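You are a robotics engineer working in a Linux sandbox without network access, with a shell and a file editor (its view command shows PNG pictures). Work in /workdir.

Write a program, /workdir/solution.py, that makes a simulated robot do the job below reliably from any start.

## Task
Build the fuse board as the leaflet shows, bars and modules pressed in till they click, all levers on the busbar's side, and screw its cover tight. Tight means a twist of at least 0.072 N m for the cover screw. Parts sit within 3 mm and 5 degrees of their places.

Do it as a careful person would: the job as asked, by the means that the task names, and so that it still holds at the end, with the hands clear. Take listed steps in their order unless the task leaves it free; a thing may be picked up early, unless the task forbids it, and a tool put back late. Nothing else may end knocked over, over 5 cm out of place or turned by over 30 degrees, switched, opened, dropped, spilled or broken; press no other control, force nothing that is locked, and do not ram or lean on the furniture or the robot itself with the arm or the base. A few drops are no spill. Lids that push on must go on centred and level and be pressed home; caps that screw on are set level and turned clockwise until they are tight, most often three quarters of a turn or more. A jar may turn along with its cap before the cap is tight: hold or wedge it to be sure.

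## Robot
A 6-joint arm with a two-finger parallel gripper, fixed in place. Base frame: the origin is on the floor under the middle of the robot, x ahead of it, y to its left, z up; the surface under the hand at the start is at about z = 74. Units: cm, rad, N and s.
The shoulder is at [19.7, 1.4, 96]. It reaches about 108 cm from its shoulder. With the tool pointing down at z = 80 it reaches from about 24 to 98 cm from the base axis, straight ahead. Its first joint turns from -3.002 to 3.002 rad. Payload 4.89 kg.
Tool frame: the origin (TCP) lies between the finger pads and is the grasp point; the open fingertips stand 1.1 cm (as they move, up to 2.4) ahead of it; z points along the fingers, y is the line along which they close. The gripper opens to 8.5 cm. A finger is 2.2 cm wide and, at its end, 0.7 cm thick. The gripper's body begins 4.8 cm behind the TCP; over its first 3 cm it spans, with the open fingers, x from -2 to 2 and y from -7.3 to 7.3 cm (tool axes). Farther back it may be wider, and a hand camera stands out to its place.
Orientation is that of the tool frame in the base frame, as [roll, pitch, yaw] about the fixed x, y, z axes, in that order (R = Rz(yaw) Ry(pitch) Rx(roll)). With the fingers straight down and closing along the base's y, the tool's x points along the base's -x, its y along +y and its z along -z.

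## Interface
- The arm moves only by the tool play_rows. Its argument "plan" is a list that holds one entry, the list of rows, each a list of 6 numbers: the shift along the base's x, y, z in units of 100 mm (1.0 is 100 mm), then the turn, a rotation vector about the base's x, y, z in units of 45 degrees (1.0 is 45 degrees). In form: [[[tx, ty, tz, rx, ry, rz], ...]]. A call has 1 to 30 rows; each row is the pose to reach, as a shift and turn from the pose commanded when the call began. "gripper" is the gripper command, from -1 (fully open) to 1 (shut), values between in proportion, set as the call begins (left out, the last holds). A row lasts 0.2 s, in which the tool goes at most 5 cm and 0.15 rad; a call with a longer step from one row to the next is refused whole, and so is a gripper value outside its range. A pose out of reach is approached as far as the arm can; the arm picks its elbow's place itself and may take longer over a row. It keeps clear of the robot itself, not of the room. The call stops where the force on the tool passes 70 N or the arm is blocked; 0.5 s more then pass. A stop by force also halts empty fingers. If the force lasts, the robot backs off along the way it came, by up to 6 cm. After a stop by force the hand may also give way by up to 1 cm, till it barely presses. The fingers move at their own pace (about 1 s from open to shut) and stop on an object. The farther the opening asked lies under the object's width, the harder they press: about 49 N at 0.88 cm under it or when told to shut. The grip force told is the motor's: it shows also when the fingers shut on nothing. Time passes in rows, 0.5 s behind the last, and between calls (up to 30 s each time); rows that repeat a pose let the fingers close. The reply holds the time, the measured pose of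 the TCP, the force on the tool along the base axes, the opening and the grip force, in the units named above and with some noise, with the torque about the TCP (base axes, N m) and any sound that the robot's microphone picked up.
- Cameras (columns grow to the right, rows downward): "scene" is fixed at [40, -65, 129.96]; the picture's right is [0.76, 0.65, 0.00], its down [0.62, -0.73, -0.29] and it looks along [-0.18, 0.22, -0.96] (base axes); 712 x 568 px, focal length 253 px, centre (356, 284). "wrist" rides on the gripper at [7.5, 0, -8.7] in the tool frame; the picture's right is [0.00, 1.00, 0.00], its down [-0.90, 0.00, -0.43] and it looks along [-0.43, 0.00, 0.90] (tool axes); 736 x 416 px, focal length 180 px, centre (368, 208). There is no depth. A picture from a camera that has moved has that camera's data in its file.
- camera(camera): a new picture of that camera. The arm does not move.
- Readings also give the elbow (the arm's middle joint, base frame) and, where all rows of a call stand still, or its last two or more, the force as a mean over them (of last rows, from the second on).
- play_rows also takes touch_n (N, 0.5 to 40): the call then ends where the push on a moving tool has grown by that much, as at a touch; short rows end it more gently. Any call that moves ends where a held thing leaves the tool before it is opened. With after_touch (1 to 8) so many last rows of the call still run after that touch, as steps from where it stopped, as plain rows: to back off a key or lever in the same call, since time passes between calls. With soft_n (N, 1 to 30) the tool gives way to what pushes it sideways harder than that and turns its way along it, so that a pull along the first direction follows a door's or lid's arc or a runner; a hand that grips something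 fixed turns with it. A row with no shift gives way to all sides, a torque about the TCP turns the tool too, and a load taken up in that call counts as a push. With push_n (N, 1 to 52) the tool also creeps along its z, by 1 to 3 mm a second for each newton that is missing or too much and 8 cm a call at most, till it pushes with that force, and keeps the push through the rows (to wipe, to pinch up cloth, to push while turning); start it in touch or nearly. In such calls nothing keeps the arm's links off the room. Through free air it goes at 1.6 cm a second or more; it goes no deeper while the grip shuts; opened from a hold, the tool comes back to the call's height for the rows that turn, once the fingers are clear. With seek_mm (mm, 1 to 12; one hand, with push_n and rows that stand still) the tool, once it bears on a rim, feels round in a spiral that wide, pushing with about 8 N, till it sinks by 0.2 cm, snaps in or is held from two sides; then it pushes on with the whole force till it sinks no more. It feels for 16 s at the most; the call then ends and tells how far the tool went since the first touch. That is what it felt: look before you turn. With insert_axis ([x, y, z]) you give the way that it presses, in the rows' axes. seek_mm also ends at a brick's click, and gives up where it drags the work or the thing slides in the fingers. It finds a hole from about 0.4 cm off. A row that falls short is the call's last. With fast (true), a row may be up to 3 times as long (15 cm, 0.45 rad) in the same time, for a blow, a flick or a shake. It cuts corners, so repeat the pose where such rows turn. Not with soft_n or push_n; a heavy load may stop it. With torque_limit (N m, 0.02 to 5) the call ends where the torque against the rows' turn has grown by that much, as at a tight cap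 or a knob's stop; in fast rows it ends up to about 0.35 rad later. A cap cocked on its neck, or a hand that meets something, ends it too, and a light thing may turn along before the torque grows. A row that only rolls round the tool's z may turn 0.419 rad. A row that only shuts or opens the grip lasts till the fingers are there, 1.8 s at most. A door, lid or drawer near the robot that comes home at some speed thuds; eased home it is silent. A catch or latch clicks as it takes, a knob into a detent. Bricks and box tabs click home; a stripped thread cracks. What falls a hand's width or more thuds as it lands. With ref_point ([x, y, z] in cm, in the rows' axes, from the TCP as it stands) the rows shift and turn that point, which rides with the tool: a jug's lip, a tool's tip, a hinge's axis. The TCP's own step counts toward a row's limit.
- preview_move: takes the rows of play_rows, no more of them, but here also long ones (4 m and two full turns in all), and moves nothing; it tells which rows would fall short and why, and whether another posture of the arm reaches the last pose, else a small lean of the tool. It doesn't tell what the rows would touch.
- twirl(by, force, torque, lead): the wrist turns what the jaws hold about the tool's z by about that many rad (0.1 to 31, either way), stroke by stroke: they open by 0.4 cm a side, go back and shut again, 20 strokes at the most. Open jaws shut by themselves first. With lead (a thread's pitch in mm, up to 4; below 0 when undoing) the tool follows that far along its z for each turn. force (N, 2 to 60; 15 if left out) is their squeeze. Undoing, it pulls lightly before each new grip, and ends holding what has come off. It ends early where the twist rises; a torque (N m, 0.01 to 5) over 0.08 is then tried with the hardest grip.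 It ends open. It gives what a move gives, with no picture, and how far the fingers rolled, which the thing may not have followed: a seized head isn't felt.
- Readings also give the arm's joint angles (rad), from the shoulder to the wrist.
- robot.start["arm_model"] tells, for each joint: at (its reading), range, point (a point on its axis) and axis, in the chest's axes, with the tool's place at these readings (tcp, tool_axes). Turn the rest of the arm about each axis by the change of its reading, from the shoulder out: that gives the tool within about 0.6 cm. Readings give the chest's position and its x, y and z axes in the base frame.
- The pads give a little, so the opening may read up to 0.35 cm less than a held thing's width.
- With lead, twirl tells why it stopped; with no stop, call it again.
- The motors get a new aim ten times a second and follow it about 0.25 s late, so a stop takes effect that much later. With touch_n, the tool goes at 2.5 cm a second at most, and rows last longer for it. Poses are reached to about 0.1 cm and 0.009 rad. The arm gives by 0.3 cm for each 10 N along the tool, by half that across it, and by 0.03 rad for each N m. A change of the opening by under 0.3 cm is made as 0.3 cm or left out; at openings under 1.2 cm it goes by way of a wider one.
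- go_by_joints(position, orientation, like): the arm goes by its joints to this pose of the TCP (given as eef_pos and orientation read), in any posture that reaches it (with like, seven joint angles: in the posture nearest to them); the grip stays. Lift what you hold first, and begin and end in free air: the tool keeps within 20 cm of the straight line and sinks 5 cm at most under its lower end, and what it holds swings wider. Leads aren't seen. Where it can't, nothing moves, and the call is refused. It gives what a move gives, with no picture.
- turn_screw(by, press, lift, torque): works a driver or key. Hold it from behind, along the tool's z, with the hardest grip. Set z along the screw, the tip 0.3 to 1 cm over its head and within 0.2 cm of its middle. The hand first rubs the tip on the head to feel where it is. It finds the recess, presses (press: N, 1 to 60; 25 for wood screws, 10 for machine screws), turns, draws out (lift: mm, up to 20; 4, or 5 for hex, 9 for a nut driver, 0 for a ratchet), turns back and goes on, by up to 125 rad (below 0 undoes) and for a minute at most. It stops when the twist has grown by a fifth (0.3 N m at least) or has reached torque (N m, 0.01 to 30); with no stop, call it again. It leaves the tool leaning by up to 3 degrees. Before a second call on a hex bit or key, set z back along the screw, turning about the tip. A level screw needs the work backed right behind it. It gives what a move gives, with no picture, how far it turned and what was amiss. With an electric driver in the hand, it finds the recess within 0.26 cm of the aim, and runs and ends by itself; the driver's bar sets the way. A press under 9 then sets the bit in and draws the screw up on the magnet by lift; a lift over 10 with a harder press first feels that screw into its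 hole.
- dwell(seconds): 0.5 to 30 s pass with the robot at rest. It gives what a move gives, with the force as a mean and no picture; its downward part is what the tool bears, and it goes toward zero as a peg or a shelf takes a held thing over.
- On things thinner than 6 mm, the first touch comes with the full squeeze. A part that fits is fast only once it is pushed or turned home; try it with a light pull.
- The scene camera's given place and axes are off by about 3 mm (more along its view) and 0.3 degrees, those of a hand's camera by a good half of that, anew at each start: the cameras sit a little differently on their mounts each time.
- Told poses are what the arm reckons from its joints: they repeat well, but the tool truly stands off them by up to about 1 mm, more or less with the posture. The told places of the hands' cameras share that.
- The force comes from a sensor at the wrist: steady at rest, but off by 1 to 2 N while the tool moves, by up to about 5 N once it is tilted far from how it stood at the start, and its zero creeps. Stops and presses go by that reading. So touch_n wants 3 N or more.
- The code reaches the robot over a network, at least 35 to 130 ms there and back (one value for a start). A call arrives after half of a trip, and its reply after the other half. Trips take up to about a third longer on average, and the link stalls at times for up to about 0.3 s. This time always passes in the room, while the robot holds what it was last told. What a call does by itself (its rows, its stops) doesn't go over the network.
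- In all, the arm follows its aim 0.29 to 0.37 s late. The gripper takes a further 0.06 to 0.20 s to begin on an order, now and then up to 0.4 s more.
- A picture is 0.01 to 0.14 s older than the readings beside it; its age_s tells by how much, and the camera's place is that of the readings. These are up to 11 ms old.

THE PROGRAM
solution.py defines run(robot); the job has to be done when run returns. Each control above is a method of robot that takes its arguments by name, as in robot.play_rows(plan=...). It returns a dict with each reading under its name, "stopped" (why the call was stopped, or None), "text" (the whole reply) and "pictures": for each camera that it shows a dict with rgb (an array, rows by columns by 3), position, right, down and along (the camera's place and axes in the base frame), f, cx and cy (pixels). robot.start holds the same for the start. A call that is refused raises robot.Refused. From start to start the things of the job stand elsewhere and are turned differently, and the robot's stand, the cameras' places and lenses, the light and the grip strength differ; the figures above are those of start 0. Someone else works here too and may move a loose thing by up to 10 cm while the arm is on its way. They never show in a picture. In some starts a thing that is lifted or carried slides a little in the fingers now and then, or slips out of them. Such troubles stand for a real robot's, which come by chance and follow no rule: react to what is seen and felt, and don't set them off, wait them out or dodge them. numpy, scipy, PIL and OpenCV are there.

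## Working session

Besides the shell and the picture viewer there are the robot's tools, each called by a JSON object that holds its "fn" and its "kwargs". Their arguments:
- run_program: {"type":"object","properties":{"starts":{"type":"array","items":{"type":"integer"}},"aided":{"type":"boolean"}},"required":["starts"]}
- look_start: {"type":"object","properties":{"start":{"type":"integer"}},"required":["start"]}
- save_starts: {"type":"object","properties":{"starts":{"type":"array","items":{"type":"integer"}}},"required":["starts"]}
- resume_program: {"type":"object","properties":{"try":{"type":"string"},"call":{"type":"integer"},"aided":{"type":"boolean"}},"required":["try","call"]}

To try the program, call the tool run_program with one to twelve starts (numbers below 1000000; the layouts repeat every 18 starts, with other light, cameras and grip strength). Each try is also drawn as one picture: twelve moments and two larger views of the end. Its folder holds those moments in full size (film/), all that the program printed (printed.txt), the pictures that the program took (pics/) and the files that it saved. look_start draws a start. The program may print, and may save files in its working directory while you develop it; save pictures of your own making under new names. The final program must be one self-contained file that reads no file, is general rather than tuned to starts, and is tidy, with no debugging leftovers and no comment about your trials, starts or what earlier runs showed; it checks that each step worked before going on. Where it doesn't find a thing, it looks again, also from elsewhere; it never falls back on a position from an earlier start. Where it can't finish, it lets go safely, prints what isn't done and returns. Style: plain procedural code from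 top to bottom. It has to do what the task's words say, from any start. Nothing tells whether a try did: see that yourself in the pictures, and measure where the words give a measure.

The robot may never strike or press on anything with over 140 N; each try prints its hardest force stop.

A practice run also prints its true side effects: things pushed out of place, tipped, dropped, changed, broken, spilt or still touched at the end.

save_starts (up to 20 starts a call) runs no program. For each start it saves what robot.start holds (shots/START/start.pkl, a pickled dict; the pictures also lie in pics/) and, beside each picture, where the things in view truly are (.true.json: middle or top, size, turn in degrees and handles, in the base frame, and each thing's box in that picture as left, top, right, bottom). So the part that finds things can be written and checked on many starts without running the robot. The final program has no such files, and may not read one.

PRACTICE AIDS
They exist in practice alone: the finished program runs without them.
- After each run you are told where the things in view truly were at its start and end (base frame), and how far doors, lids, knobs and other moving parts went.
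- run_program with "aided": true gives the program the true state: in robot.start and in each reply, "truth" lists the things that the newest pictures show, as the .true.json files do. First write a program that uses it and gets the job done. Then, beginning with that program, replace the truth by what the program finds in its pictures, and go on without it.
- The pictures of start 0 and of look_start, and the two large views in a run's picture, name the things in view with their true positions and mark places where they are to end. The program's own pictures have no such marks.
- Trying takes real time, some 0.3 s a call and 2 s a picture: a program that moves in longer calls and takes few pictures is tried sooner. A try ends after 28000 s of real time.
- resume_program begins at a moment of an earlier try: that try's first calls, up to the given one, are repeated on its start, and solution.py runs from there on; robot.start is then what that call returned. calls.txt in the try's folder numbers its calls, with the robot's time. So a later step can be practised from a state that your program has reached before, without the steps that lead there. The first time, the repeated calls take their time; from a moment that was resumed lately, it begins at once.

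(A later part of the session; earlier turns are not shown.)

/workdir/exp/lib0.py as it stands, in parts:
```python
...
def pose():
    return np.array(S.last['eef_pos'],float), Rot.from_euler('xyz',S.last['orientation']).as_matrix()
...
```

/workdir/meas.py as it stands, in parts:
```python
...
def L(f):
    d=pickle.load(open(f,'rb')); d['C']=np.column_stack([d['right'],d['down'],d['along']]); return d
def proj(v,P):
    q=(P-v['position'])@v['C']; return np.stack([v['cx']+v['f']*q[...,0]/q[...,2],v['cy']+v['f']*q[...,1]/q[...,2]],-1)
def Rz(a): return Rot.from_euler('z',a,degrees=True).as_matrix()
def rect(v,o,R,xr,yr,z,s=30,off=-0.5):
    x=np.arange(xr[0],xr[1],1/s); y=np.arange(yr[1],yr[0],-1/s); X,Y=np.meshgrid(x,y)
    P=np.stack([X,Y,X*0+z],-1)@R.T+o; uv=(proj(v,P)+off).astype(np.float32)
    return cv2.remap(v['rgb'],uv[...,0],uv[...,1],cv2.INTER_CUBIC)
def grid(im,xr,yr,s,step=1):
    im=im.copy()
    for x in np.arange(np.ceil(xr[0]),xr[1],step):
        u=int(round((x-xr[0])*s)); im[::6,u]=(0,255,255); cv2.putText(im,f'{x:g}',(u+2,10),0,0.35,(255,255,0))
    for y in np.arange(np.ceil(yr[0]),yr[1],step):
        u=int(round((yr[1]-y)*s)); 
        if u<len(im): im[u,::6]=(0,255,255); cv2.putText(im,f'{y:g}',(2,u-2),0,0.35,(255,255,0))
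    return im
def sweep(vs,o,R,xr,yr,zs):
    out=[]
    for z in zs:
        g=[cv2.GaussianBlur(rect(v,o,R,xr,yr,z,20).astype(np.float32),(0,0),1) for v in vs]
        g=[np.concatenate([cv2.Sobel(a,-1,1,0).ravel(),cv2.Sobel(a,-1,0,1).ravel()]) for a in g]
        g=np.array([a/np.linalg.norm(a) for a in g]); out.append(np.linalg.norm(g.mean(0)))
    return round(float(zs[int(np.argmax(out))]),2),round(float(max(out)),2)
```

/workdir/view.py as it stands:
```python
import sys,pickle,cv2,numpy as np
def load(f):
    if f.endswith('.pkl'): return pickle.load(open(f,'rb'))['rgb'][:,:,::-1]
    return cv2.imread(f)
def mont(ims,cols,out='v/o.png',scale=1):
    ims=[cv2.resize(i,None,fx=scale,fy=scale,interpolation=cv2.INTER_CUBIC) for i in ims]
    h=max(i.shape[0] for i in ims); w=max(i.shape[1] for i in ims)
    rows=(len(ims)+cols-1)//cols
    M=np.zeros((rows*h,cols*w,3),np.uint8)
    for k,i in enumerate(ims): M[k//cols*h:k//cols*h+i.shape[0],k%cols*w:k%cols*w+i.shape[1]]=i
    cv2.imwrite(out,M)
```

View /workdir/v/o.png

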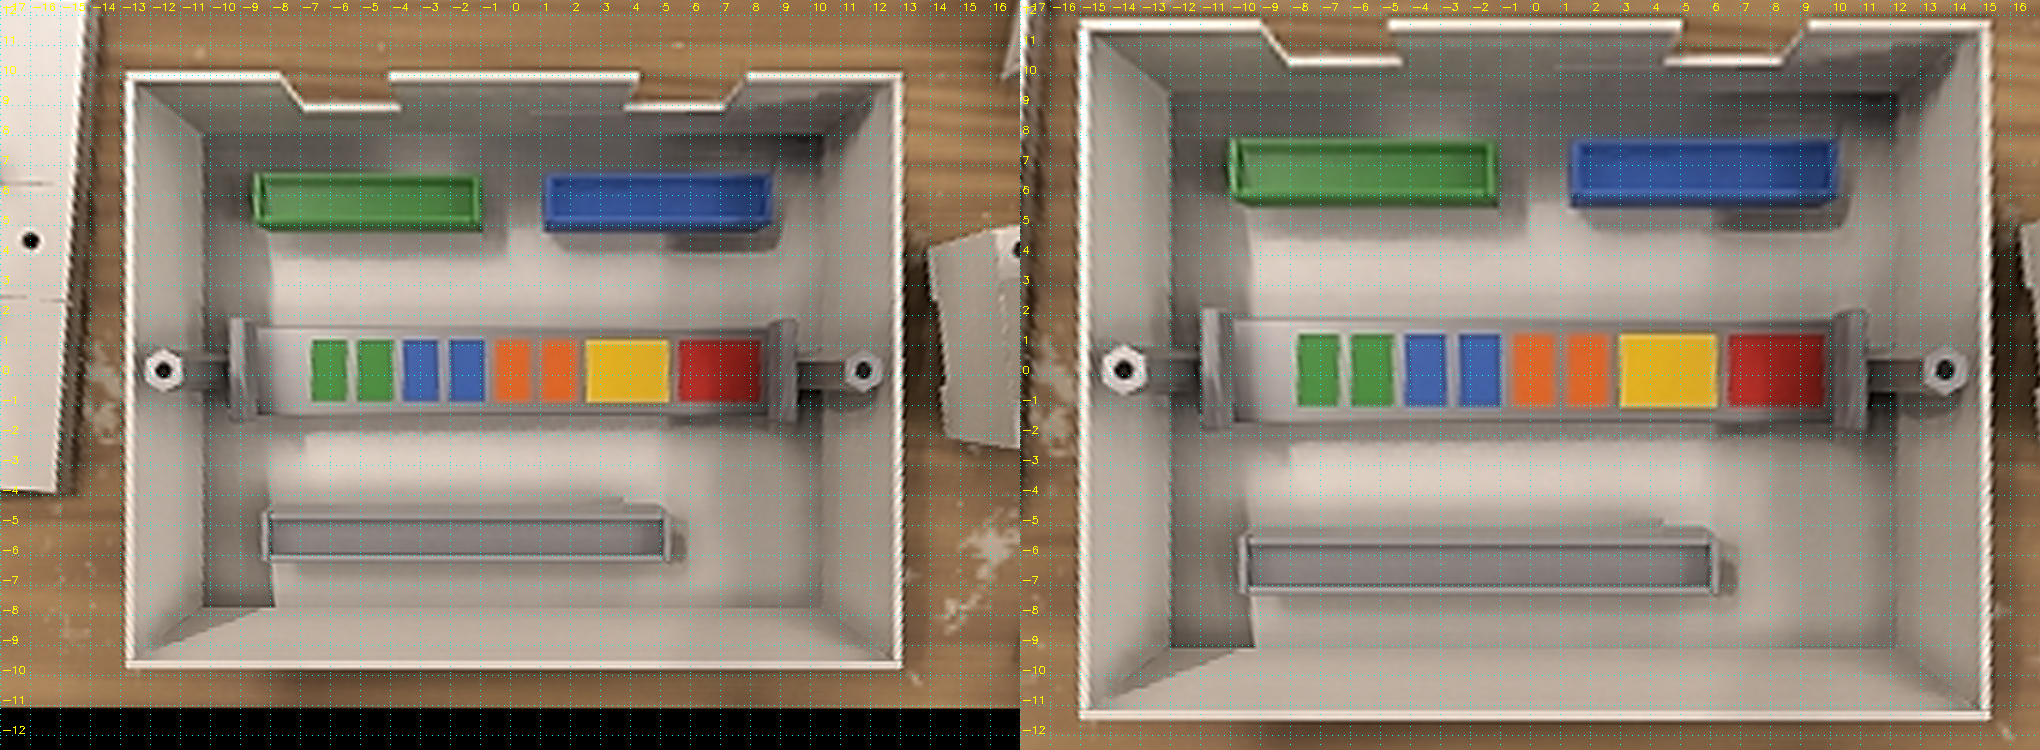

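```bash
cd /workdir; cat > fitdev.py <<'EOF'
from meas import *
from scipy.optimize import least_squares
def box(x0,x1,y0,y1,z0,z1): return np.array([[min(x0,x1),min(y0,y1),min(z0,z1)],[max(x0,x1),max(y0,y1),max(z0,z1)]],float)
def samples(B0,gap=0.3):
    "returns list (box index, frac xyz, axis)"
    idx=[];fr=[];ax=[]
    for i,(lo,hi) in enumerate(B0):
        d=hi-lo
        for a in range(3):
            if d[a]<0.25: continue
            n=max(1,int(d[a]/gap)); t=(np.arange(n)+0.5)/n
            t=t[(t*d[a]>0.12)&((1-t)*d[a]>0.12)]
            b,c=[k for k in range(3) if k!=a]
            for sb in ((0,1) if d[b]>0.02 else (1,)):
                for sc in ((0,1) if d[c]>0.02 else (1,)):
                    f=np.zeros((len(t),3)); f[:,a]=t; f[:,b]=sb; f[:,c]=sc
                    P=lo+f*d
                    flat=d.min()<=0.02
                    if not flat:
                        q=[]
                        for eb in (-1,1):
                            for ec in (-1,1):
                                Q=P.copy(); Q[:,b]+=eb*0.03; Q[:,c]+=ec*0.03
                                q.append(((Q[:,None]>B0[:,0])&(Q[:,None]<B0[:,1])).all(2).any(1))
                        k=np.sum(q,0); keep=(k==1)|(k==3)
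                        f=f[keep]
                    fr.append(f); idx+= [i]*len(f); ax+=[a]*len(f)
    return np.array(idx),np.vstack(fr),np.array(ax)
def hidden(P,eye,B,eps=0.02):
    B=B[(B[:,1]-B[:,0]).min(1)>2*eps]
    if len(B)==0: return np.zeros(len(P),bool)
    d=eye-P; d=np.where(abs(d)<1e-9,1e-9,d)
    t0=(B[:,0]+eps-P[:,None])/d[:,None]; t1=(B[:,1]-eps-P[:,None])/d[:,None]
    a=np.minimum(t0,t1).max(2); b=np.maximum(t0,t1).min(2)
    return ((a<b)&(b>0)&(a<1)).any(1)
def gripmask(v,uv):
    u=abs(uv[:,0]-368); w=uv[:,1]
    return (w>275)&(u<330)|((w>228)&(u>50)&(u<60+(w-228)*2.6+20))
def cam(v,m):
    C=v['C']@Rot.from_rotvec(m[3:6]).as_matrix()
    return dict(position=v['position']+v['C']@m[:3],C=C,f=v['f']*(1+m[6]),cx=v['cx'],cy=v['cy'])
def search(v,uv,n,rng,thr=6):
    if 'F' not in v: v['F']=cv2.GaussianBlur(v['rgb'].astype(np.float32),(0,0),0.6)
    s=np.arange(-rng-1,rng+1.01,0.25)
    Q=(uv[:,None]+n[:,None]*s[:,None]-0.5).astype(np.float32); t=np.stack([-n[:,1],n[:,0]],1)[:,None].astype(np.float32)
    pr=sum(cv2.remap(v['F'],Q[...,0]+k*t[...,0],Q[...,1]+k*t[...,1],cv2.INTER_CUBIC) for k in (-1,0,1))/3
    g=np.linalg.norm(pr[:,4:]-pr[:,:-4],axis=2); s=s[2:-2]
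    pk=(g[:,1:-1]>=g[:,:-2])&(g[:,1:-1]>g[:,2:])
    sc=np.where(pk,np.sqrt(g[:,1:-1])*np.exp(-0.5*(s[1:-1]/(0.6*rng))**2),0)
    k=sc.argmax(1)+1; r=np.arange(len(k)); a,b,c=g[r,k-1],g[r,k],g[r,k+1]
    off=s[k]+0.25*0.5*(a-c)/np.minimum(a-2*b+c,-1e-6)
    return off,np.where((sc.max(1)>0)&(b>thr),np.minimum(b/30,1),0)
def fit(views,model,par,free,pose,m=np.zeros(7),fitm=(),R0=np.eye(3),ranges=(5,3,2,1.5,1.5),gap=0.3,posefree=(0,1,3),verbose=True,use=None,mask=gripmask):
    par=dict(par); pose=np.array(pose,float); m=m.copy(); posefree=list(posefree); fitm=list(fitm)
    def unpack(x):
        p=dict(par); p.update(zip(free,x)); q=pose.copy(); q[posefree]=x[len(free):len(free)+len(posefree)]; mm=m.copy(); mm[fitm]=x[len(free)+len(posefree):]
        return p,q,mm
    x=np.r_[[par[k] for k in free],pose[posefree],m[fitm]]; x0=x.copy()
    for rng in ranges:
        p,q,mm=unpack(x); B=np.array(model(p)); idx,fr,ax=samples(B,gap); R=Rz(q[3])@R0
        Pl=B[idx,0]+fr*(B[idx,1]-B[idx,0]); P=Pl@R.T+q[:3]; T=R.T[ax]; obs=[]
        for v in views:
            c=cam(v,mm); uv=proj(c,P); t=proj(c,P+0.05*T)-uv; ln=np.linalg.norm(t,axis=1); t/=ln[:,None]+1e-9
            ok=~hidden(Pl,(c['position']-q[:3])@R,B)&(uv>8).all(1)&(uv<[728,408]).all(1)&((P-c['position'])@c['C'][:,2]>2)&~mask(v,uv)&(ln>0.08)
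            if use is not None: ok&=use(idx,Pl,P)
            i=np.flatnonzero(ok); n=np.stack([-t[i,1],t[i,0]],1)
            if len(i)==0: continue
            off,w=search(v,uv[i],n,rng); g=w>0
            obs.append((v,i[g],n[g],(uv[i]+n*off[:,None])[g],w[g])); v['uv']=uv[i]
        def res(x):
            p,q,mm=unpack(x); B=np.array(model(p)); P=(B[idx,0]+fr*(B[idx,1]-B[idx,0]))@(Rz(q[3])@R0).T+q[:3]
            return np.concatenate([((proj(cam(v,mm),P[i])-u)*n).sum(1)*w for v,i,n,u,w in obs]+[(x-x0)*0.3])
        r=least_squares(res,x,loss='cauchy',f_scale=0.15*rng,max_nfev=12); x=r.x
    p,q,mm=unpack(x)
    if verbose: print({k:round(float(p[k]),3) for k in free},'pose',q.round(3),'m',mm.round(4),'med',np.median(abs(r.fun)).round(3),len(r.fun))
    return p,q,mm
def overlay(v,s=3,crop=None):
    im=cv2.resize(v['rgb'][:,:,::-1],None,fx=s,fy=s,interpolation=cv2.INTER_CUBIC)
    for u in v['uv']: cv2.circle(im,(int(u[0]*s*16-8),int(u[1]*s*16-8)),14,(255,0,255),-1,cv2.LINE_AA,4)
    lo=np.maximum((v['uv'].min(0)-10)*s,0).astype(int); hi=((v['uv'].max(0)+10)*s).astype(int)
    return im[lo[1]:hi[1],lo[0]:hi[0]]
EOF
cat > f1.py <<'EOF'
from fitdev import *
from view import mont
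V=lambda k:L(f'runs/005_start4/snap_{k}.pkl')
def trough(x,y,l,w,t,z0,zf,z1):
    return [box(x-l-t,x+l+t,y-w-t,y+w+t,z0,zf),box(x-l-t,x+l+t,y-w-t,y-w,zf,z1),box(x-l-t,x+l+t,y+w,y+w+t,zf,z1),box(x-l-t,x-l,y-w,y+w,zf,z1),box(x+l,x+l+t,y-w,y+w,zf,z1)]
def case(p):
    globals().update(p)
    B=[box(-15,15,-by,by,0,zb),box(-X,X,-Y,Y,zb,zf),box(-X,X,-Y,-Y+t,zf,H),box(-X,-X+t,-Y+t,Y-t,zf,H),box(X-t,X,-Y+t,Y-t,zf,H),box(-X,X,Y-t,Y,zf,zn),
       box(-X,-nx-nw,Y-t,Y,zn,H),box(-nx+nw,nx-nw,Y-t,Y,zn,H),box(nx+nw,X,Y-t,Y,zn,H),
       box(-sx,sx,-rw,rw,zr-0.15,zr),box(-sx,sx,-1.2,1.2,zf,zr-0.15),box(-sx-st,-sx,-sw,sw,zf,zs),box(sx,sx+st,-sw,sw,zf,zs)]
    B+=trough(-tx,ty,tl,tw,tt,zf,tzf,tz)+trough(tx,ty,tl,tw,tt,zf,tzf,tz)+trough(bx,bY,bl,tw,tt,zf,tzf,tz)
    for k in range(6): B.append(box(x0+(k+1.5)*pitch-m1,x0+(k+1.5)*pitch+m1,-mh,mh,zm,zm))
    for k in (8,10): B.append(box(x0+k*pitch-m2,x0+k*pitch+m2,-mh,mh,zm,zm))
    return B
par=dict(by=11.2,zb=1.2,X=13,Y=10,zf=1.5,t=0.25,H=7.4,zn=4.4,nx=6,nw=1.8,sx=10,rw=1.75,zr=2.95,st=0.5,sw=1.9,zs=4.5,tx=5.6,ty=6.7,tl=4.1,tw=0.7,tt=0.25,tzf=2.6,tz=3.55,bx=-1.85,bY=-6.5,bl=7.6,x0=-9.9,pitch=1.8,m1=0.7,m2=1.6,mh=1.2,zm=2.95)
if __name__=='__main__':
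    vs=[V(f'case{k}') for k in range(14)]+[V('caseh')]
    p,q,m=fit(vs,case,par,['zm','m1','m2','mh','x0','pitch'],[65.3,-38.3,74,-134],fitm=range(6),use=lambda i,Pl,P:(i>=28),ranges=(4,3,2,1.5),gap=0.4)
    p,q,m=fit(vs,case,p,[k for k in par if k not in('by','zb')],q,m,fitm=range(6),ranges=(4,3,2,1.5,1.5),gap=0.6)
    pickle.dump((p,q,m),open('v/case.pkl','wb'))
    mont([overlay(vs[k],2) for k in (1,12)],1)
EOF
time python3 f1.py
```

```text
{'zm': 2.949, 'm1': 0.7, 'm2': 1.6, 'mh': 1.2, 'x0': -9.901, 'pitch': 1.797} pose [  65.303  -38.302   74.    -134.   ] m [ 0.001   0.0003 -0.0006  0.0045  0.0035  0.0022  0.    ] med 0.224 1370
{'X': 12.991, 'Y': 9.983, 'zf': 1.71, 't': 0.274, 'H': 7.496, 'zn': 4.514, 'nx': 5.996, 'nw': 1.816, 'sx': 9.989, 'rw': 1.691, 'zr': 3.196, 'st': 0.57, 'sw': 1.91, 'zs': 4.637, 'tx': 5.6, 'ty': 6.598, 'tl': 4.105, 'tw': 0.692, 'tt': 0.223, 'tzf': 3.32, 'tz': 3.792, 'bx': -1.802, 'bY': -6.601, 'bl': 7.587, 'x0': -9.901, 'pitch': 1.797, 'm1': 0.7, 'm2': 1.6, 'mh': 1.2, 'zm': 2.949} pose [  65.393  -38.323   74.    -134.035] m [ 8.310e-02  5.100e-03 -2.212e-01 -1.000e-04  1.800e-03  1.400e-03
  0.000e+00] med 0.194 9468
real	0m4.732s
user	0m7.739s
sys	0m0.176s
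```

View /workdir/v/o.png

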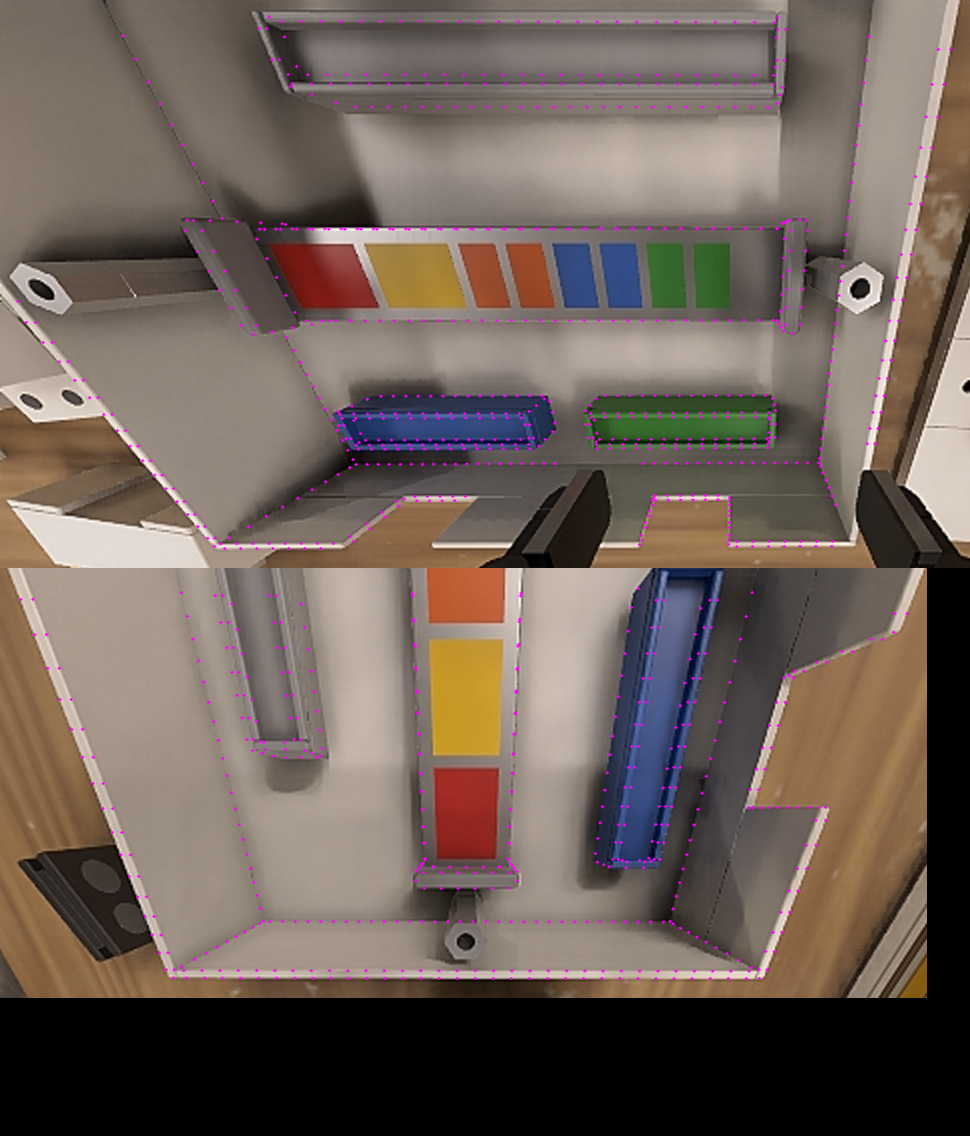

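```bash
cd /workdir; sed -i "s/max_nfev=12/max_nfev=25,x_scale='jac'/" fitdev.py; sed -i "s/-mh,mh,zm,zm/-mh,mh,zr,zr/g; s/\['zm','m1'/['zr','m1'/; s/not in('by','zb')/not in('by','zb','H','zm')/; s/zn=4.4,nx/zn=4.4,nx/; s/tzf=2.6,tz=3.55/tzf=2.8,tz=3.65/; s/ty=6.7/ty=6.6/; s/bY=-6.5/bY=-6.6/; s/zf=1.5/zf=1.6/" f1.py; python3 f1.py
cat > f2.py <<'EOF'
from fitdev import *
from view import mont
V=lambda k:L(f'runs/005_start4/snap_{k}.pkl')
_,_,m=pickle.load(open('v/case.pkl','rb'))
def module(p):
    globals().update(p)
    return [box(-w,w,-l,l,zf,zs),box(-w,w,-n,n,zs,zn),box(-w,w,-l,-g,0,zf),box(-w,w,g,l,0,zf),box(-lw,lw,l0,l1,zn,zl),box(-sw,sw,s0,s1,zn,zn)]
def bar(p):
    globals().update(p)
    return [box(-l,l,-w,w,0,h),box(-l2,l2,-w2,w2,h,h2)]
def bus(p):
    globals().update(p)
    return [box(-l,l,-w,w,0,h),box(-l2,l2,-w2,w2,h,h2)]+[box((k-3.5)*pt-tw,(k-3.5)*pt+tw,-w3,w3,h2,h3) for k in range(8)]
def entry(p):
    globals().update(p)
    return [box(-l,l,-w,-g,0,h),box(-l,l,g,w,0,h),box(-c,c,-g,g,z0,h)]
def blank(p):
    globals().update(p)
    return [box(-w,w,-l,l,zf,h),box(-w,w,-l,-g,0,zf),box(-w,w,g,l,0,zf)]
def lie(axis,s): return Rot.from_euler(axis,90*s,degrees=True).as_matrix()
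ims=[]
def go(name,model,par,free,centre,yaw,R0,hz,extra=(),yaws=(60,140,230)):
    vs=[V(f'{name}{y}') for y in yaws]+[V(e) for e in extra]
    o=np.array(centre)-Rz(yaw)@R0@[0,0,hz]
    print(name,end=' ')
    p,q,_=fit(vs,model,par,[],[*o,yaw],m,R0=R0,ranges=(8,5,3),verbose=False,gap=0.2)
    p,q,_=fit(vs,model,p,free,q,m,R0=R0,ranges=(4,3,2,1.5),gap=0.2)
    print('   centre',(q[:3]+Rz(q[3])@R0@[0,0,hz]).round(2))
    ims.extend([overlay(vs[0],2.5),overlay(vs[-1-len(extra)],2.5)])
mp=dict(w=1.8,l=4.1,zf=0.4,zs=4.9,n=2.25,zn=7.0,g=1.85,lw=1.5,l0=-1.5,l1=-0.4,zl=7.8,sw=1.6,s0=0.2,s1=0.9)
go('main',module,mp,[k for k in mp if k not in('zf','g')],[52.5,-53.6,77.9],52,np.eye(3),3.9,extra=['case2'])
mp1=dict(mp,w=0.9,lw=0.65,sw=0.7)
go('blue',module,mp1,[k for k in mp if k not in('zf','g')],[41.2,-58.2,77.9],-132,np.eye(3),3.9)
go('rcd',module,mp,['l','zf','zs','n','zn','g','l0','l1','zl','w'],[58.4,-67.5,75.8],-57+90,lie('y',1)@Rz(0),3.9) if 0 else None
for s,yw in ((1,-57-90),(-1,-57-90),(1,-57+90),(-1,-57+90)):
    vs=[V('rcd60'),V('rcd140'),V('rcd230')]; R0=lie('y',s); o=np.array([58.4,-67.5,75.8])-Rz(yw)@R0@[0,0,3.9]
    print(s,yw,end=''); fit(vs,module,mp,['l','zf','zs','n','zn','g','l0','l1','zl'],[*o,yw],m,R0=R0,ranges=(6,4,3,2,1.5))
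for s in (1,-1):
    go('earth',bar,dict(l=4,w=.6,h=1.5,l2=3.8,w2=.45,h2=2.4),['l','w','h','l2','h2'],[19.9,-64.3,74.6],5,lie('x',s),1.25,yaws=(60,230))
    go('bus',bus,dict(l=7.5,w=.6,h=1.6,l2=7.2,w2=.3,h2=1.9,pt=1.8,tw=.25,w3=.1,h3=2.6),['l','w','h','l2','h2','tw','h3','w2','w3'],[33.8,-48.7,74.6],-159,lie('x',s),1.3)
go('entry',entry,dict(l=2.3,w=.7,g=.25,h=3.4,c=1.7,z0=.4),['l','w','g','h','c'],[45.1,-35.2,75.7],-117,np.eye(3),1.7,yaws=(60,230),extra=['blank60','blank140'])
mont(ims,4)
EOF
python3 f2.py
```

```text
{'zr': 2.832, 'm1': 0.7, 'm2': 1.602, 'mh': 1.199, 'x0': -9.926, 'pitch': 1.799} pose [  65.374  -38.335   74.    -134.048] m [ 0.0814 -0.1214  0.0491  0.      0.0019  0.0017  0.    ] med 0.133 1960
{'X': 12.992, 'Y': 9.984, 'zf': 1.613, 't': 0.274, 'zn': 4.417, 'nx': 5.996, 'nw': 1.817, 'sx': 9.987, 'rw': 1.7, 'zr': 3.04, 'st': 0.572, 'sw': 1.909, 'zs': 4.546, 'tx': 5.6, 'ty': 6.599, 'tl': 4.105, 'tw': 0.692, 'tt': 0.223, 'tzf': 3.225, 'tz': 3.697, 'bx': -1.8, 'bY': -6.602, 'bl': 7.587, 'x0': -9.899, 'pitch': 1.799, 'm1': 0.7, 'm2': 1.602, 'mh': 1.199} pose [  65.393  -38.322   74.    -134.039] m [ 8.300e-02 -3.640e-02 -1.367e-01 -1.000e-04  1.800e-03  1.400e-03
  0.000e+00] med 0.189 10588
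main {'w': 1.767, 'l': 4.092, 'zs': 4.679, 'n': 2.216, 'zn': 7.03, 'lw': 1.555, 'l0': -1.474, 'l1': -0.401, 'zl': 7.752, 'sw': -1.683, 's0': 0.209, 's1': 0.91} pose [ 52.471 -53.626  74.     51.449] m [ 8.300e-02 -3.640e-02 -1.367e-01 -1.000e-04  1.800e-03  1.400e-03
  0.000e+00] med 0.195 937
   centre [ 52.47 -53.63  77.9 ]
blue {'w': 0.872, 'l': 4.071, 'zs': 4.726, 'n': 2.204, 'zn': 7.01, 'lw': 0.68, 'l0': -1.508, 'l1': -0.415, 'zl': 7.683, 'sw': 0.77, 's0': 0.193, 's1': 0.883} pose [  41.246  -58.189   74.    -132.501] m [ 8.300e-02 -3.640e-02 -1.367e-01 -1.000e-04  1.800e-03  1.400e-03
  0.000e+00] med 0.151 583
   centre [ 41.25 -58.19  77.9 ]
1 -147{'l': 3.819, 'zf': -0.134, 'zs': 4.98, 'n': 2.314, 'zn': 6.988, 'g': 1.87, 'l0': -1.339, 'l1': -0.567, 'zl': 8.093} pose [  61.715  -65.383   75.8   -147.829] m [ 8.300e-02 -3.640e-02 -1.367e-01 -1.000e-04  1.800e-03  1.400e-03
  0.000e+00] med 0.094 186
-1 -147{'l': 3.816, 'zf': -0.254, 'zs': 5.325, 'n': 2.212, 'zn': 6.931, 'g': 1.854, 'l0': -1.094, 'l1': -0.459, 'zl': 7.981} pose [  55.113  -69.494   75.8   -148.21 ] m [ 8.300e-02 -3.640e-02 -1.367e-01 -1.000e-04  1.800e-03  1.400e-03
  0.000e+00] med 0.138 176
1 33{'l': 3.815, 'zf': -0.096, 'zs': 5.481, 'n': 2.204, 'zn': 7.094, 'g': 1.737, 'l0': -1.498, 'l1': -0.851, 'zl': 7.57} pose [ 54.979 -69.579  75.8    31.799] m [ 8.300e-02 -3.640e-02 -1.367e-01 -1.000e-04  1.800e-03  1.400e-03
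  0.000e+00] med 0.144 190
-1 33{'l': 3.82, 'zf': 0.001, 'zs': 5.114, 'n': 2.307, 'zn': 7.135, 'g': 1.832, 'l0': -1.5, 'l1': -0.86, 'zl': 7.314} pose [ 61.828 -65.311  75.8    32.154] m [ 8.300e-02 -3.640e-02 -1.367e-01 -1.000e-04  1.800e-03  1.400e-03
  0.000e+00] med 0.111 165
earth {'l': 4.013, 'w': 0.509, 'h': 1.538, 'l2': 3.696, 'h2': 2.419} pose [ 19.823 -63.137  74.6     4.869] m [ 8.300e-02 -3.640e-02 -1.367e-01 -1.000e-04  1.800e-03  1.400e-03
  0.000e+00] med 0.117 338
   centre [ 19.93 -64.38  74.6 ]
bus {'l': 7.8, 'w': 0.002, 'h': 1.675, 'l2': 7.3, 'h2': 1.958, 'tw': 0.27, 'h3': 2.67, 'w2': -0.0, 'w3': 0.003} pose [  34.27   -49.966   74.6   -158.848] m [ 8.300e-02 -3.640e-02 -1.367e-01 -1.000e-04  1.800e-03  1.400e-03
  0.000e+00] med 0.136 1671
   centre [ 33.8  -48.75  74.6 ]
earth {'l': 3.959, 'w': 0.674, 'h': 1.5, 'l2': 4.032, 'h2': 2.407} pose [ 20.017 -65.525  74.6     4.74 ] m [ 8.300e-02 -3.640e-02 -1.367e-01 -1.000e-04  1.800e-03  1.400e-03
  0.000e+00] med 0.141 216
   centre [ 19.91 -64.28  74.6 ]
bus {'l': 7.794, 'w': 0.004, 'h': 1.595, 'l2': 7.2, 'h2': 1.9, 'tw': 0.306, 'h3': 2.66, 'w2': 0.3, 'w3': 0.0} pose [  33.308  -47.483   74.6   -158.821] m [ 8.300e-02 -3.640e-02 -1.367e-01 -1.000e-04  1.800e-03  1.400e-03
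  0.000e+00] med 0.191 230
   centre [ 33.78 -48.7   74.6 ]
entry {'l': 2.166, 'w': 0.684, 'g': 0.219, 'h': 3.58, 'c': 1.711} pose [  45.179  -35.15    74.    -116.723] m [ 8.300e-02 -3.640e-02 -1.367e-01 -1.000e-04  1.800e-03  1.400e-03
  0.000e+00] med 0.123 358
   centre [ 45.18 -35.15  75.7 ]
```

View /workdir/v/o.png

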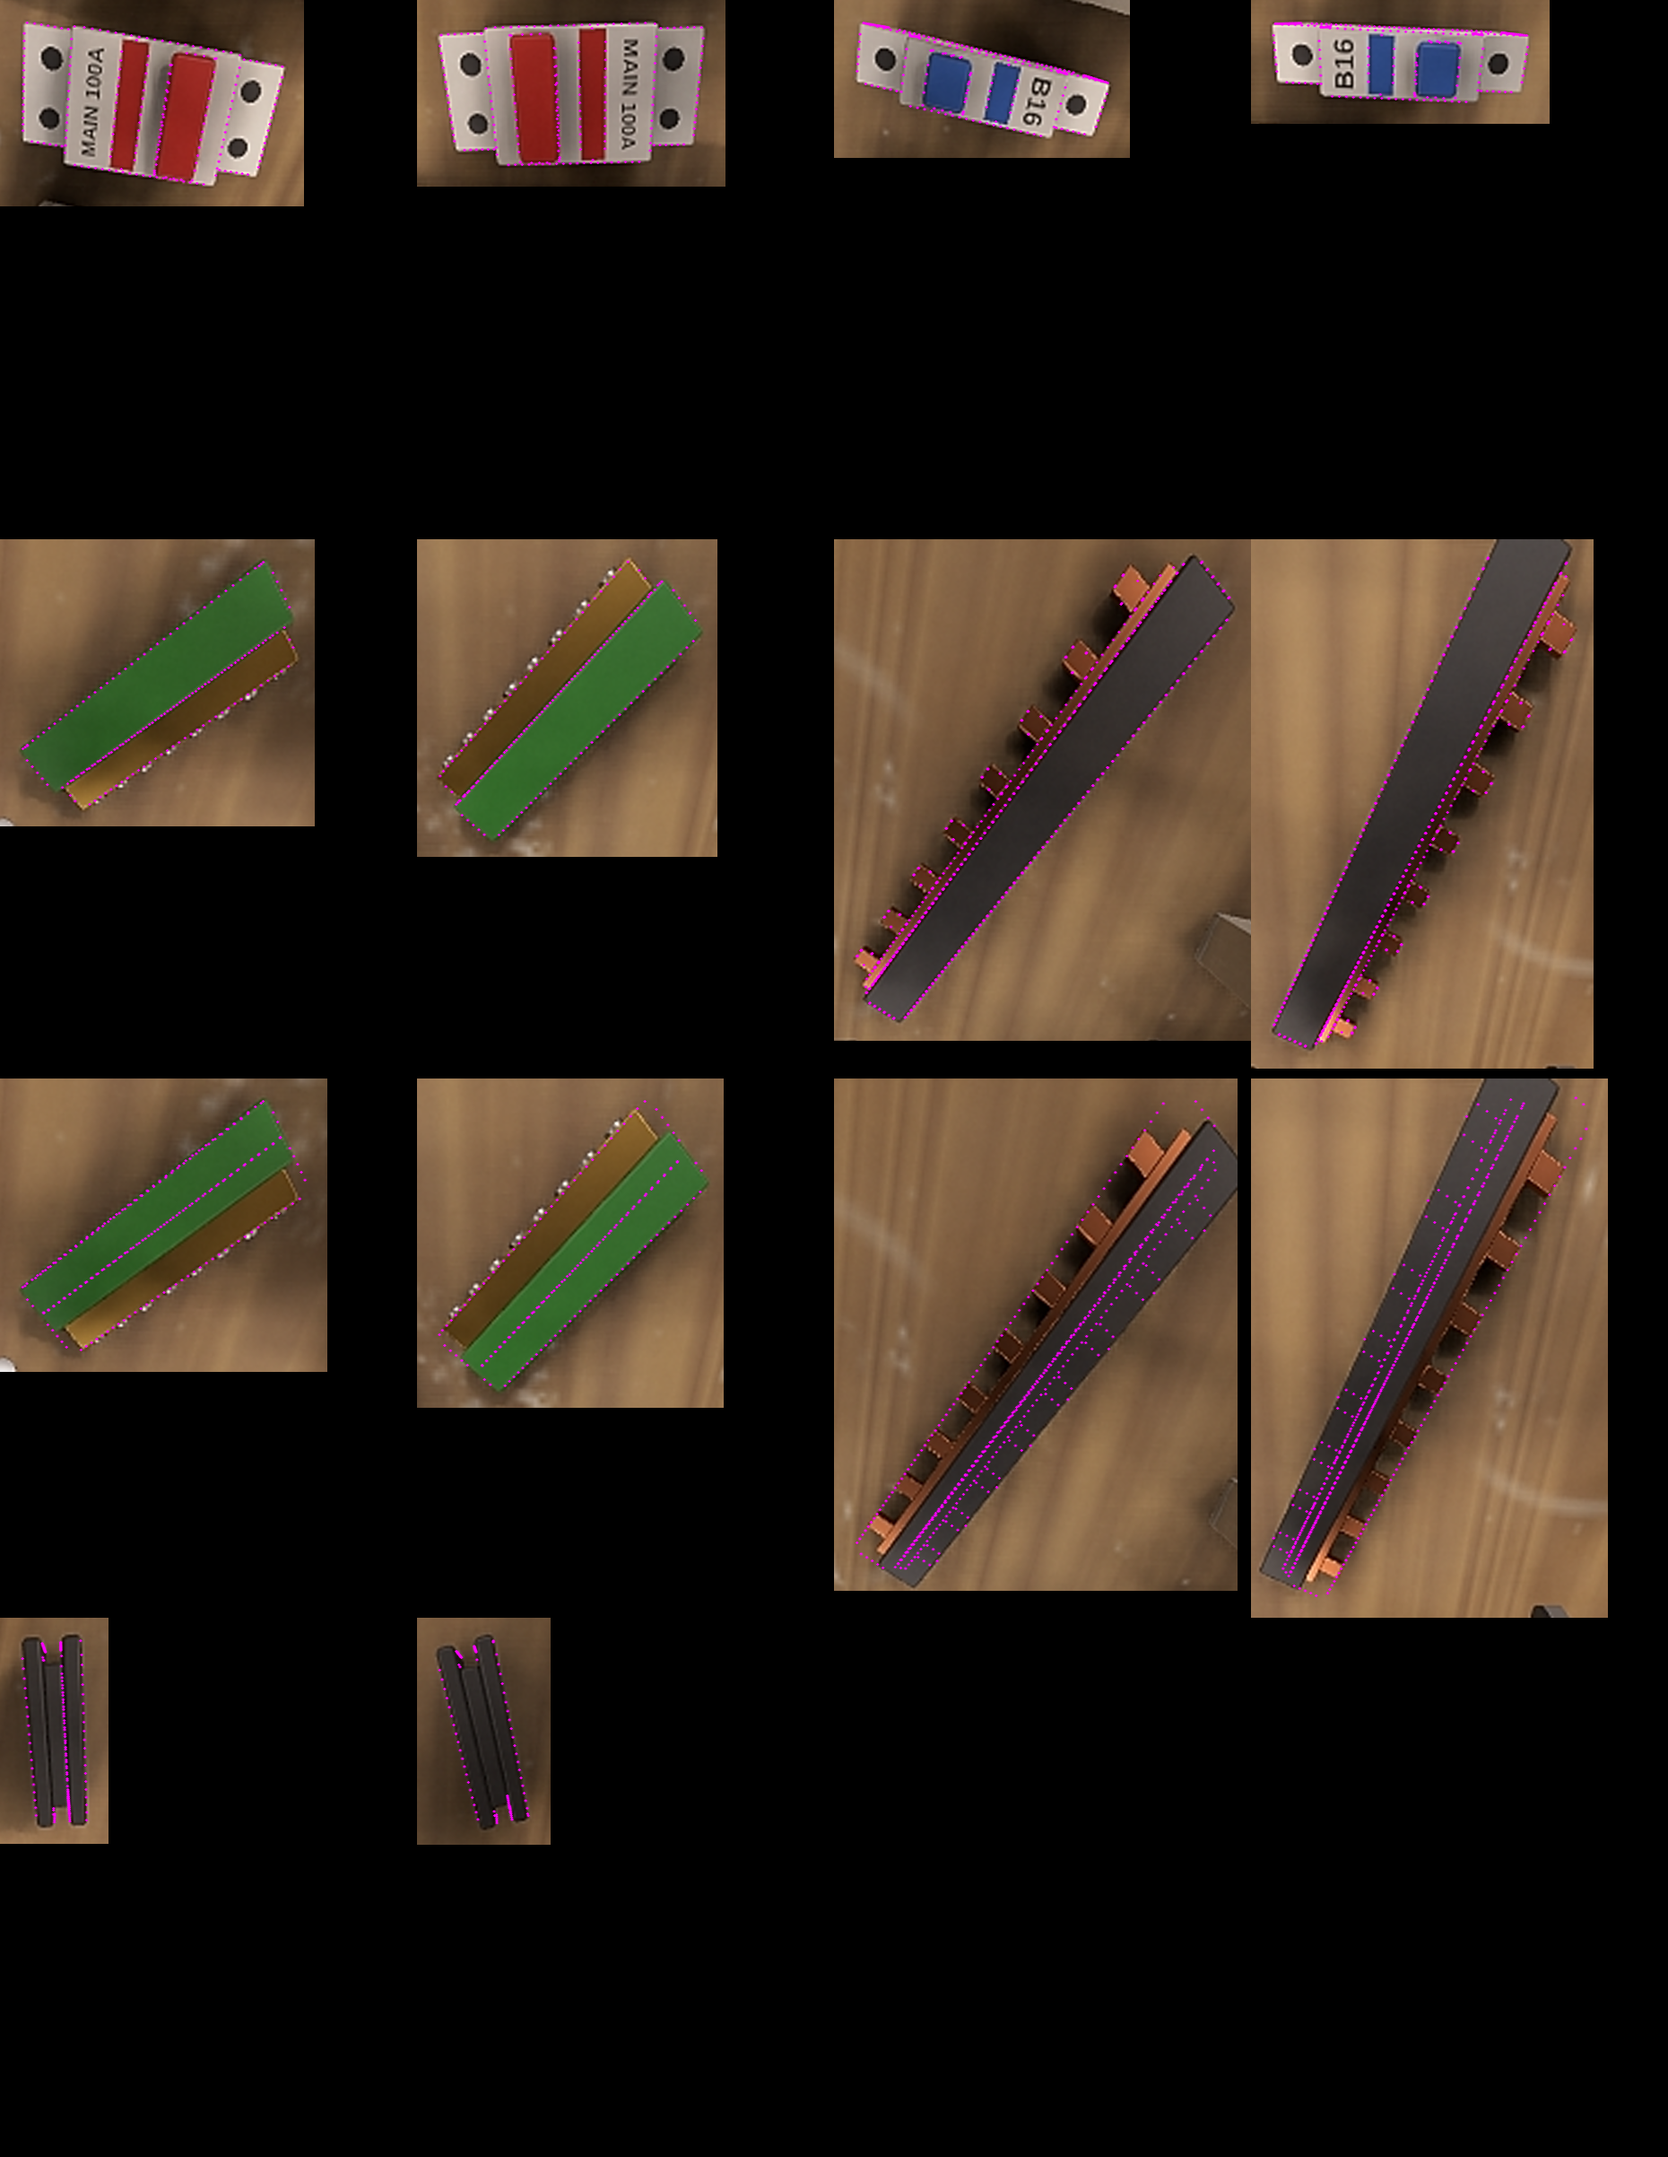

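```bash
cd /workdir; sed -i 's/,mm.round(4),/,mm.round(3) if fitm else "",/' fitdev.py; python3 - <<'EOF'
s=open('f2.py').read(); open('f2m.py','w').write(s[:s.index("mp=dict(")])
EOF
cat > f3.py <<'EOF'
from f2m import *
mp=dict(w=1.78,l=4.1,zf=0.4,zs=4.7,n=2.2,zn=7.0,g=1.85,lw=1.5,l0=-1.5,l1=-0.4,zl=7.8,sw=1.6,s0=0.2,s1=0.9)
for s,yw in ((1,-57),(-1,-57),(1,123),(-1,123)):
    vs=[V('rcd60'),V('rcd140'),V('rcd230')]; R0=lie('y',s); o=np.array([58.4,-67.5,75.8])-Rz(yw)@R0@[0,0,3.9]
    print(s,yw,end=''); fit(vs,module,mp,['l','zf','zs','n','zn','g','l0','l1','zl'],[*o,yw],m,R0=R0,ranges=(6,4,3,2,1.5))
for s,yw in ((1,-130),(-1,-130)):
    vs=[V('blank60'),V('blank140'),V('blank230')]; R0=lie('y',s); o=np.array([58.2,-17.7,74.9])-Rz(yw)@R0@[0,0,3.5]
    print(s,yw,end=''); fit(vs,blank,dict(w=.88,l=2.2,zf=.4,g=1.85,h=7),['l','zf','g','h'],[*o,yw],m,R0=R0,ranges=(6,4,3,2,1.5))
o=np.array([91.8,-19.6,74]);R=Rz(-138)
zs=np.arange(0.2,4,0.05)
print('label',sweep([V('cover0'),V('cover1'),V('cover2')],o,R,(2,11),(-9,-6),zs))
print('hole',sweep([V('cover0'),V('cover1'),V('cover2')],o,R,(11,12.5),(-1,1),zs))
a=grid(rect(V('cover2'),o,R,(-15,15),(-12,12),1.1,26),(-15,15),(-12,12),26)
b=V('cover1')['rgb'][::-1,::-1][150:416,130:480]; b=cv2.resize(b,None,fx=2.346,fy=2.346,interpolation=cv2.INTER_CUBIC)
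mont([a[:,:,::-1],b[:,:,::-1]],2)
L2=lambda k:V(k)['rgb'][::-1,::-1,::-1]
mont([L2('block140')[200:416,230:510],L2('driver140')[200:416,130:610],L2('blank60')[200:416,230:600]],3,'v/o2.png',1.3)
EOF
python3 f3.py
```

```text
1 -57{'l': 4.083, 'zf': 0.481, 'zs': 4.655, 'n': 2.239, 'zn': 6.941, 'g': 1.823, 'l0': -1.596, 'l1': -0.191, 'zl': 7.019} pose [ 56.341 -64.231  75.8   -58.033] m  med 0.107 384
-1 -57{'l': 4.084, 'zf': 0.71, 'zs': 4.542, 'n': 1.686, 'zn': 7.172, 'g': 1.509, 'l0': -1.548, 'l1': -0.295, 'zl': 7.23} pose [ 60.397 -70.721  75.8   -57.964] m  med 0.103 196
1 123{'l': 4.084, 'zf': 0.701, 'zs': 4.529, 'n': 1.687, 'zn': 7.163, 'g': 1.51, 'l0': -1.849, 'l1': -0.38, 'zl': 7.658} pose [ 60.397 -70.71   75.8   122.118] m  med 0.114 205
-1 123{'l': 4.083, 'zf': 0.481, 'zs': 4.655, 'n': 2.239, 'zn': 6.941, 'g': 1.823, 'l0': -1.487, 'l1': -0.438, 'zl': 7.737} pose [ 56.341 -64.231  75.8   121.97 ] m  med 0.118 416
1 -130{'l': 2.221, 'zf': 0.485, 'g': 1.823, 'h': 6.902} pose [  60.51   -15.104   74.9   -129.94 ] m  med 0.138 260
-1 -130{'l': 2.221, 'zf': -0.003, 'g': 1.85, 'h': 6.882} pose [  56.081  -20.392   74.9   -129.937] m  med 0.127 202
label (1.1, 0.88)
hole (1.1, 0.85)
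```

View /workdir/v/o.png

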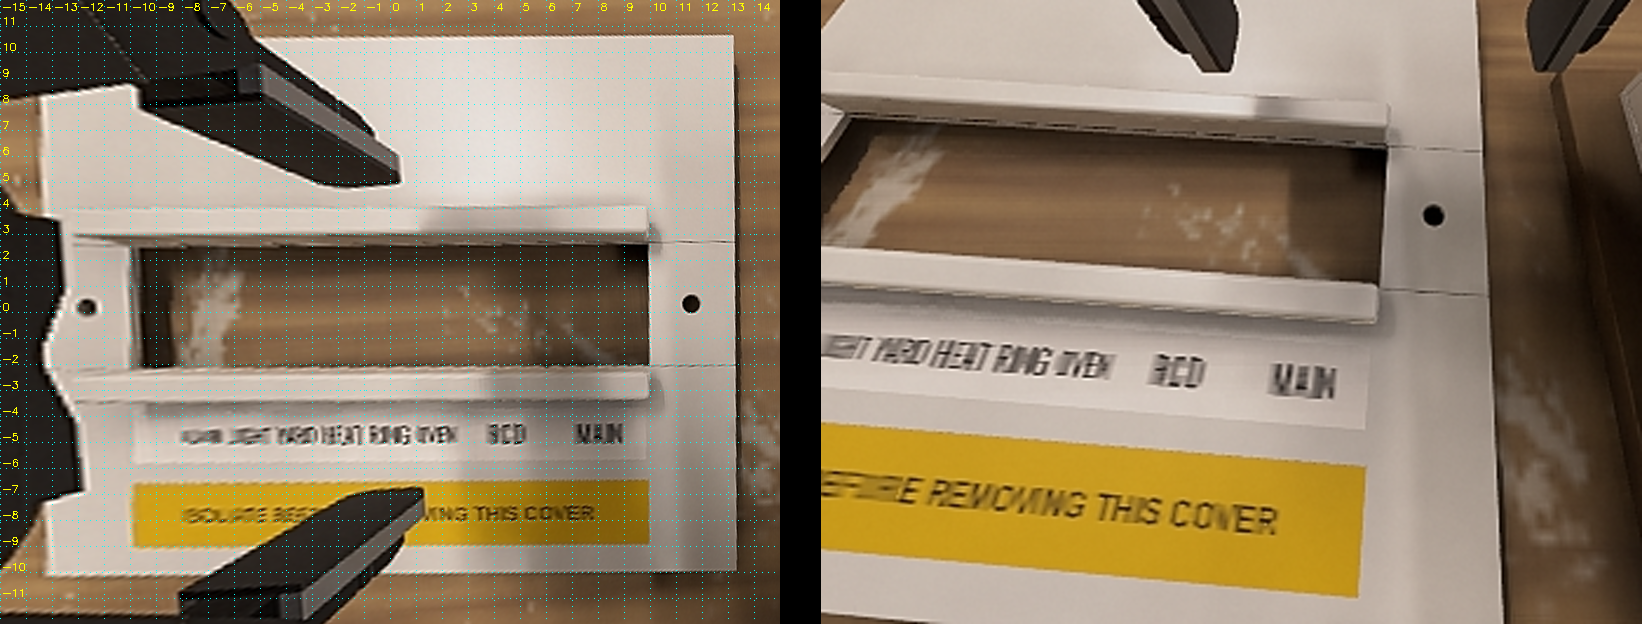

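View /workdir/v/o2.png

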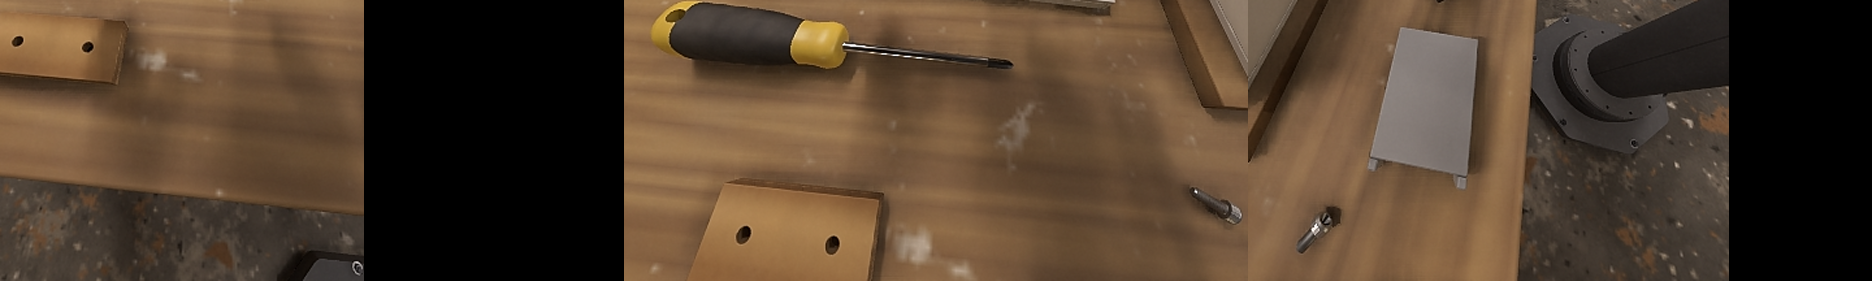

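```bash
cd /workdir; cat > f4.py <<'EOF'
from f2m import *
def cover(p):
    globals().update(p)
    return [box(-X,X,-Y,-wy,0.8,h),box(-X,X,wy,Y,0.8,h),box(-X,-wx,-wy,wy,0.8,h),box(wx,X,-wy,wy,0.8,h),box(-rl,rl,r0,r1,h,H),box(-rl,rl,-r0,-r1,h,H),box(-lx,lx,l0,l1,h,h),
    box(-X,X,-Y,-Y+.25,0,.8),box(-X,X,Y,Y-.25,0,.8),box(-X,-X+.25,-Y,Y,0,.8),box(X,X-.25,-Y,Y,0,.8)]
par=dict(X=13.4,Y=10.4,wy=2.45,wx=10.1,h=1.1,rl=10,r0=2.5,r1=3.2,H=2.6,lx=10,l0=-9.2,l1=-6.8)
vs=[V(k) for k in('cover0','cover1','cover2','case1','case5','case7')]
p,q,_=fit(vs,cover,par,[],[91.8,-19.6,74,-138],m,ranges=(6,4,3))
p,q,_=fit(vs[:3],cover,p,list(par),q,m,ranges=(4,3,2,1.5))
ims=[overlay(vs[1],1.6)]
c=lambda k:{**V(k),**cam(V(k),m)}
out=[]
for k in ('screw230','blank230','blank60','blank140','driver140'):
    for t in ([62.2,-13.9],[62.4,-19.5]): pass
a=[grid(rect(c(k),np.array([63,-16,74]),np.eye(3),(-5,5),(-5,5),0.3,60),(-5,5),(-5,5),60)[:,:,::-1] for k in ('screw230','blank60')]
mont(a+ims,3)
o=np.array([72,-2,74]); print('block',sweep([V('block60'),V('block140'),V('block230'),V('driver140')],o,np.eye(3),(-2,6),(-2,6),np.arange(0.5,4,.05)))
EOF
python3 f4.py
```

```text
{} pose [  91.921  -19.685   74.    -137.591] m  med 0.482 4292
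{'X': 13.432, 'Y': 10.403, 'wy': 2.417, 'wx': 10.085, 'h': 1.092, 'rl': 9.998, 'r0': 2.43, 'r1': 3.309, 'H': 2.604, 'lx': 10.048, 'l0': -9.318, 'l1': -6.809} pose [  91.939  -19.685   74.    -137.655] m  med 0.13 1892
block (1.0, 0.65)
```

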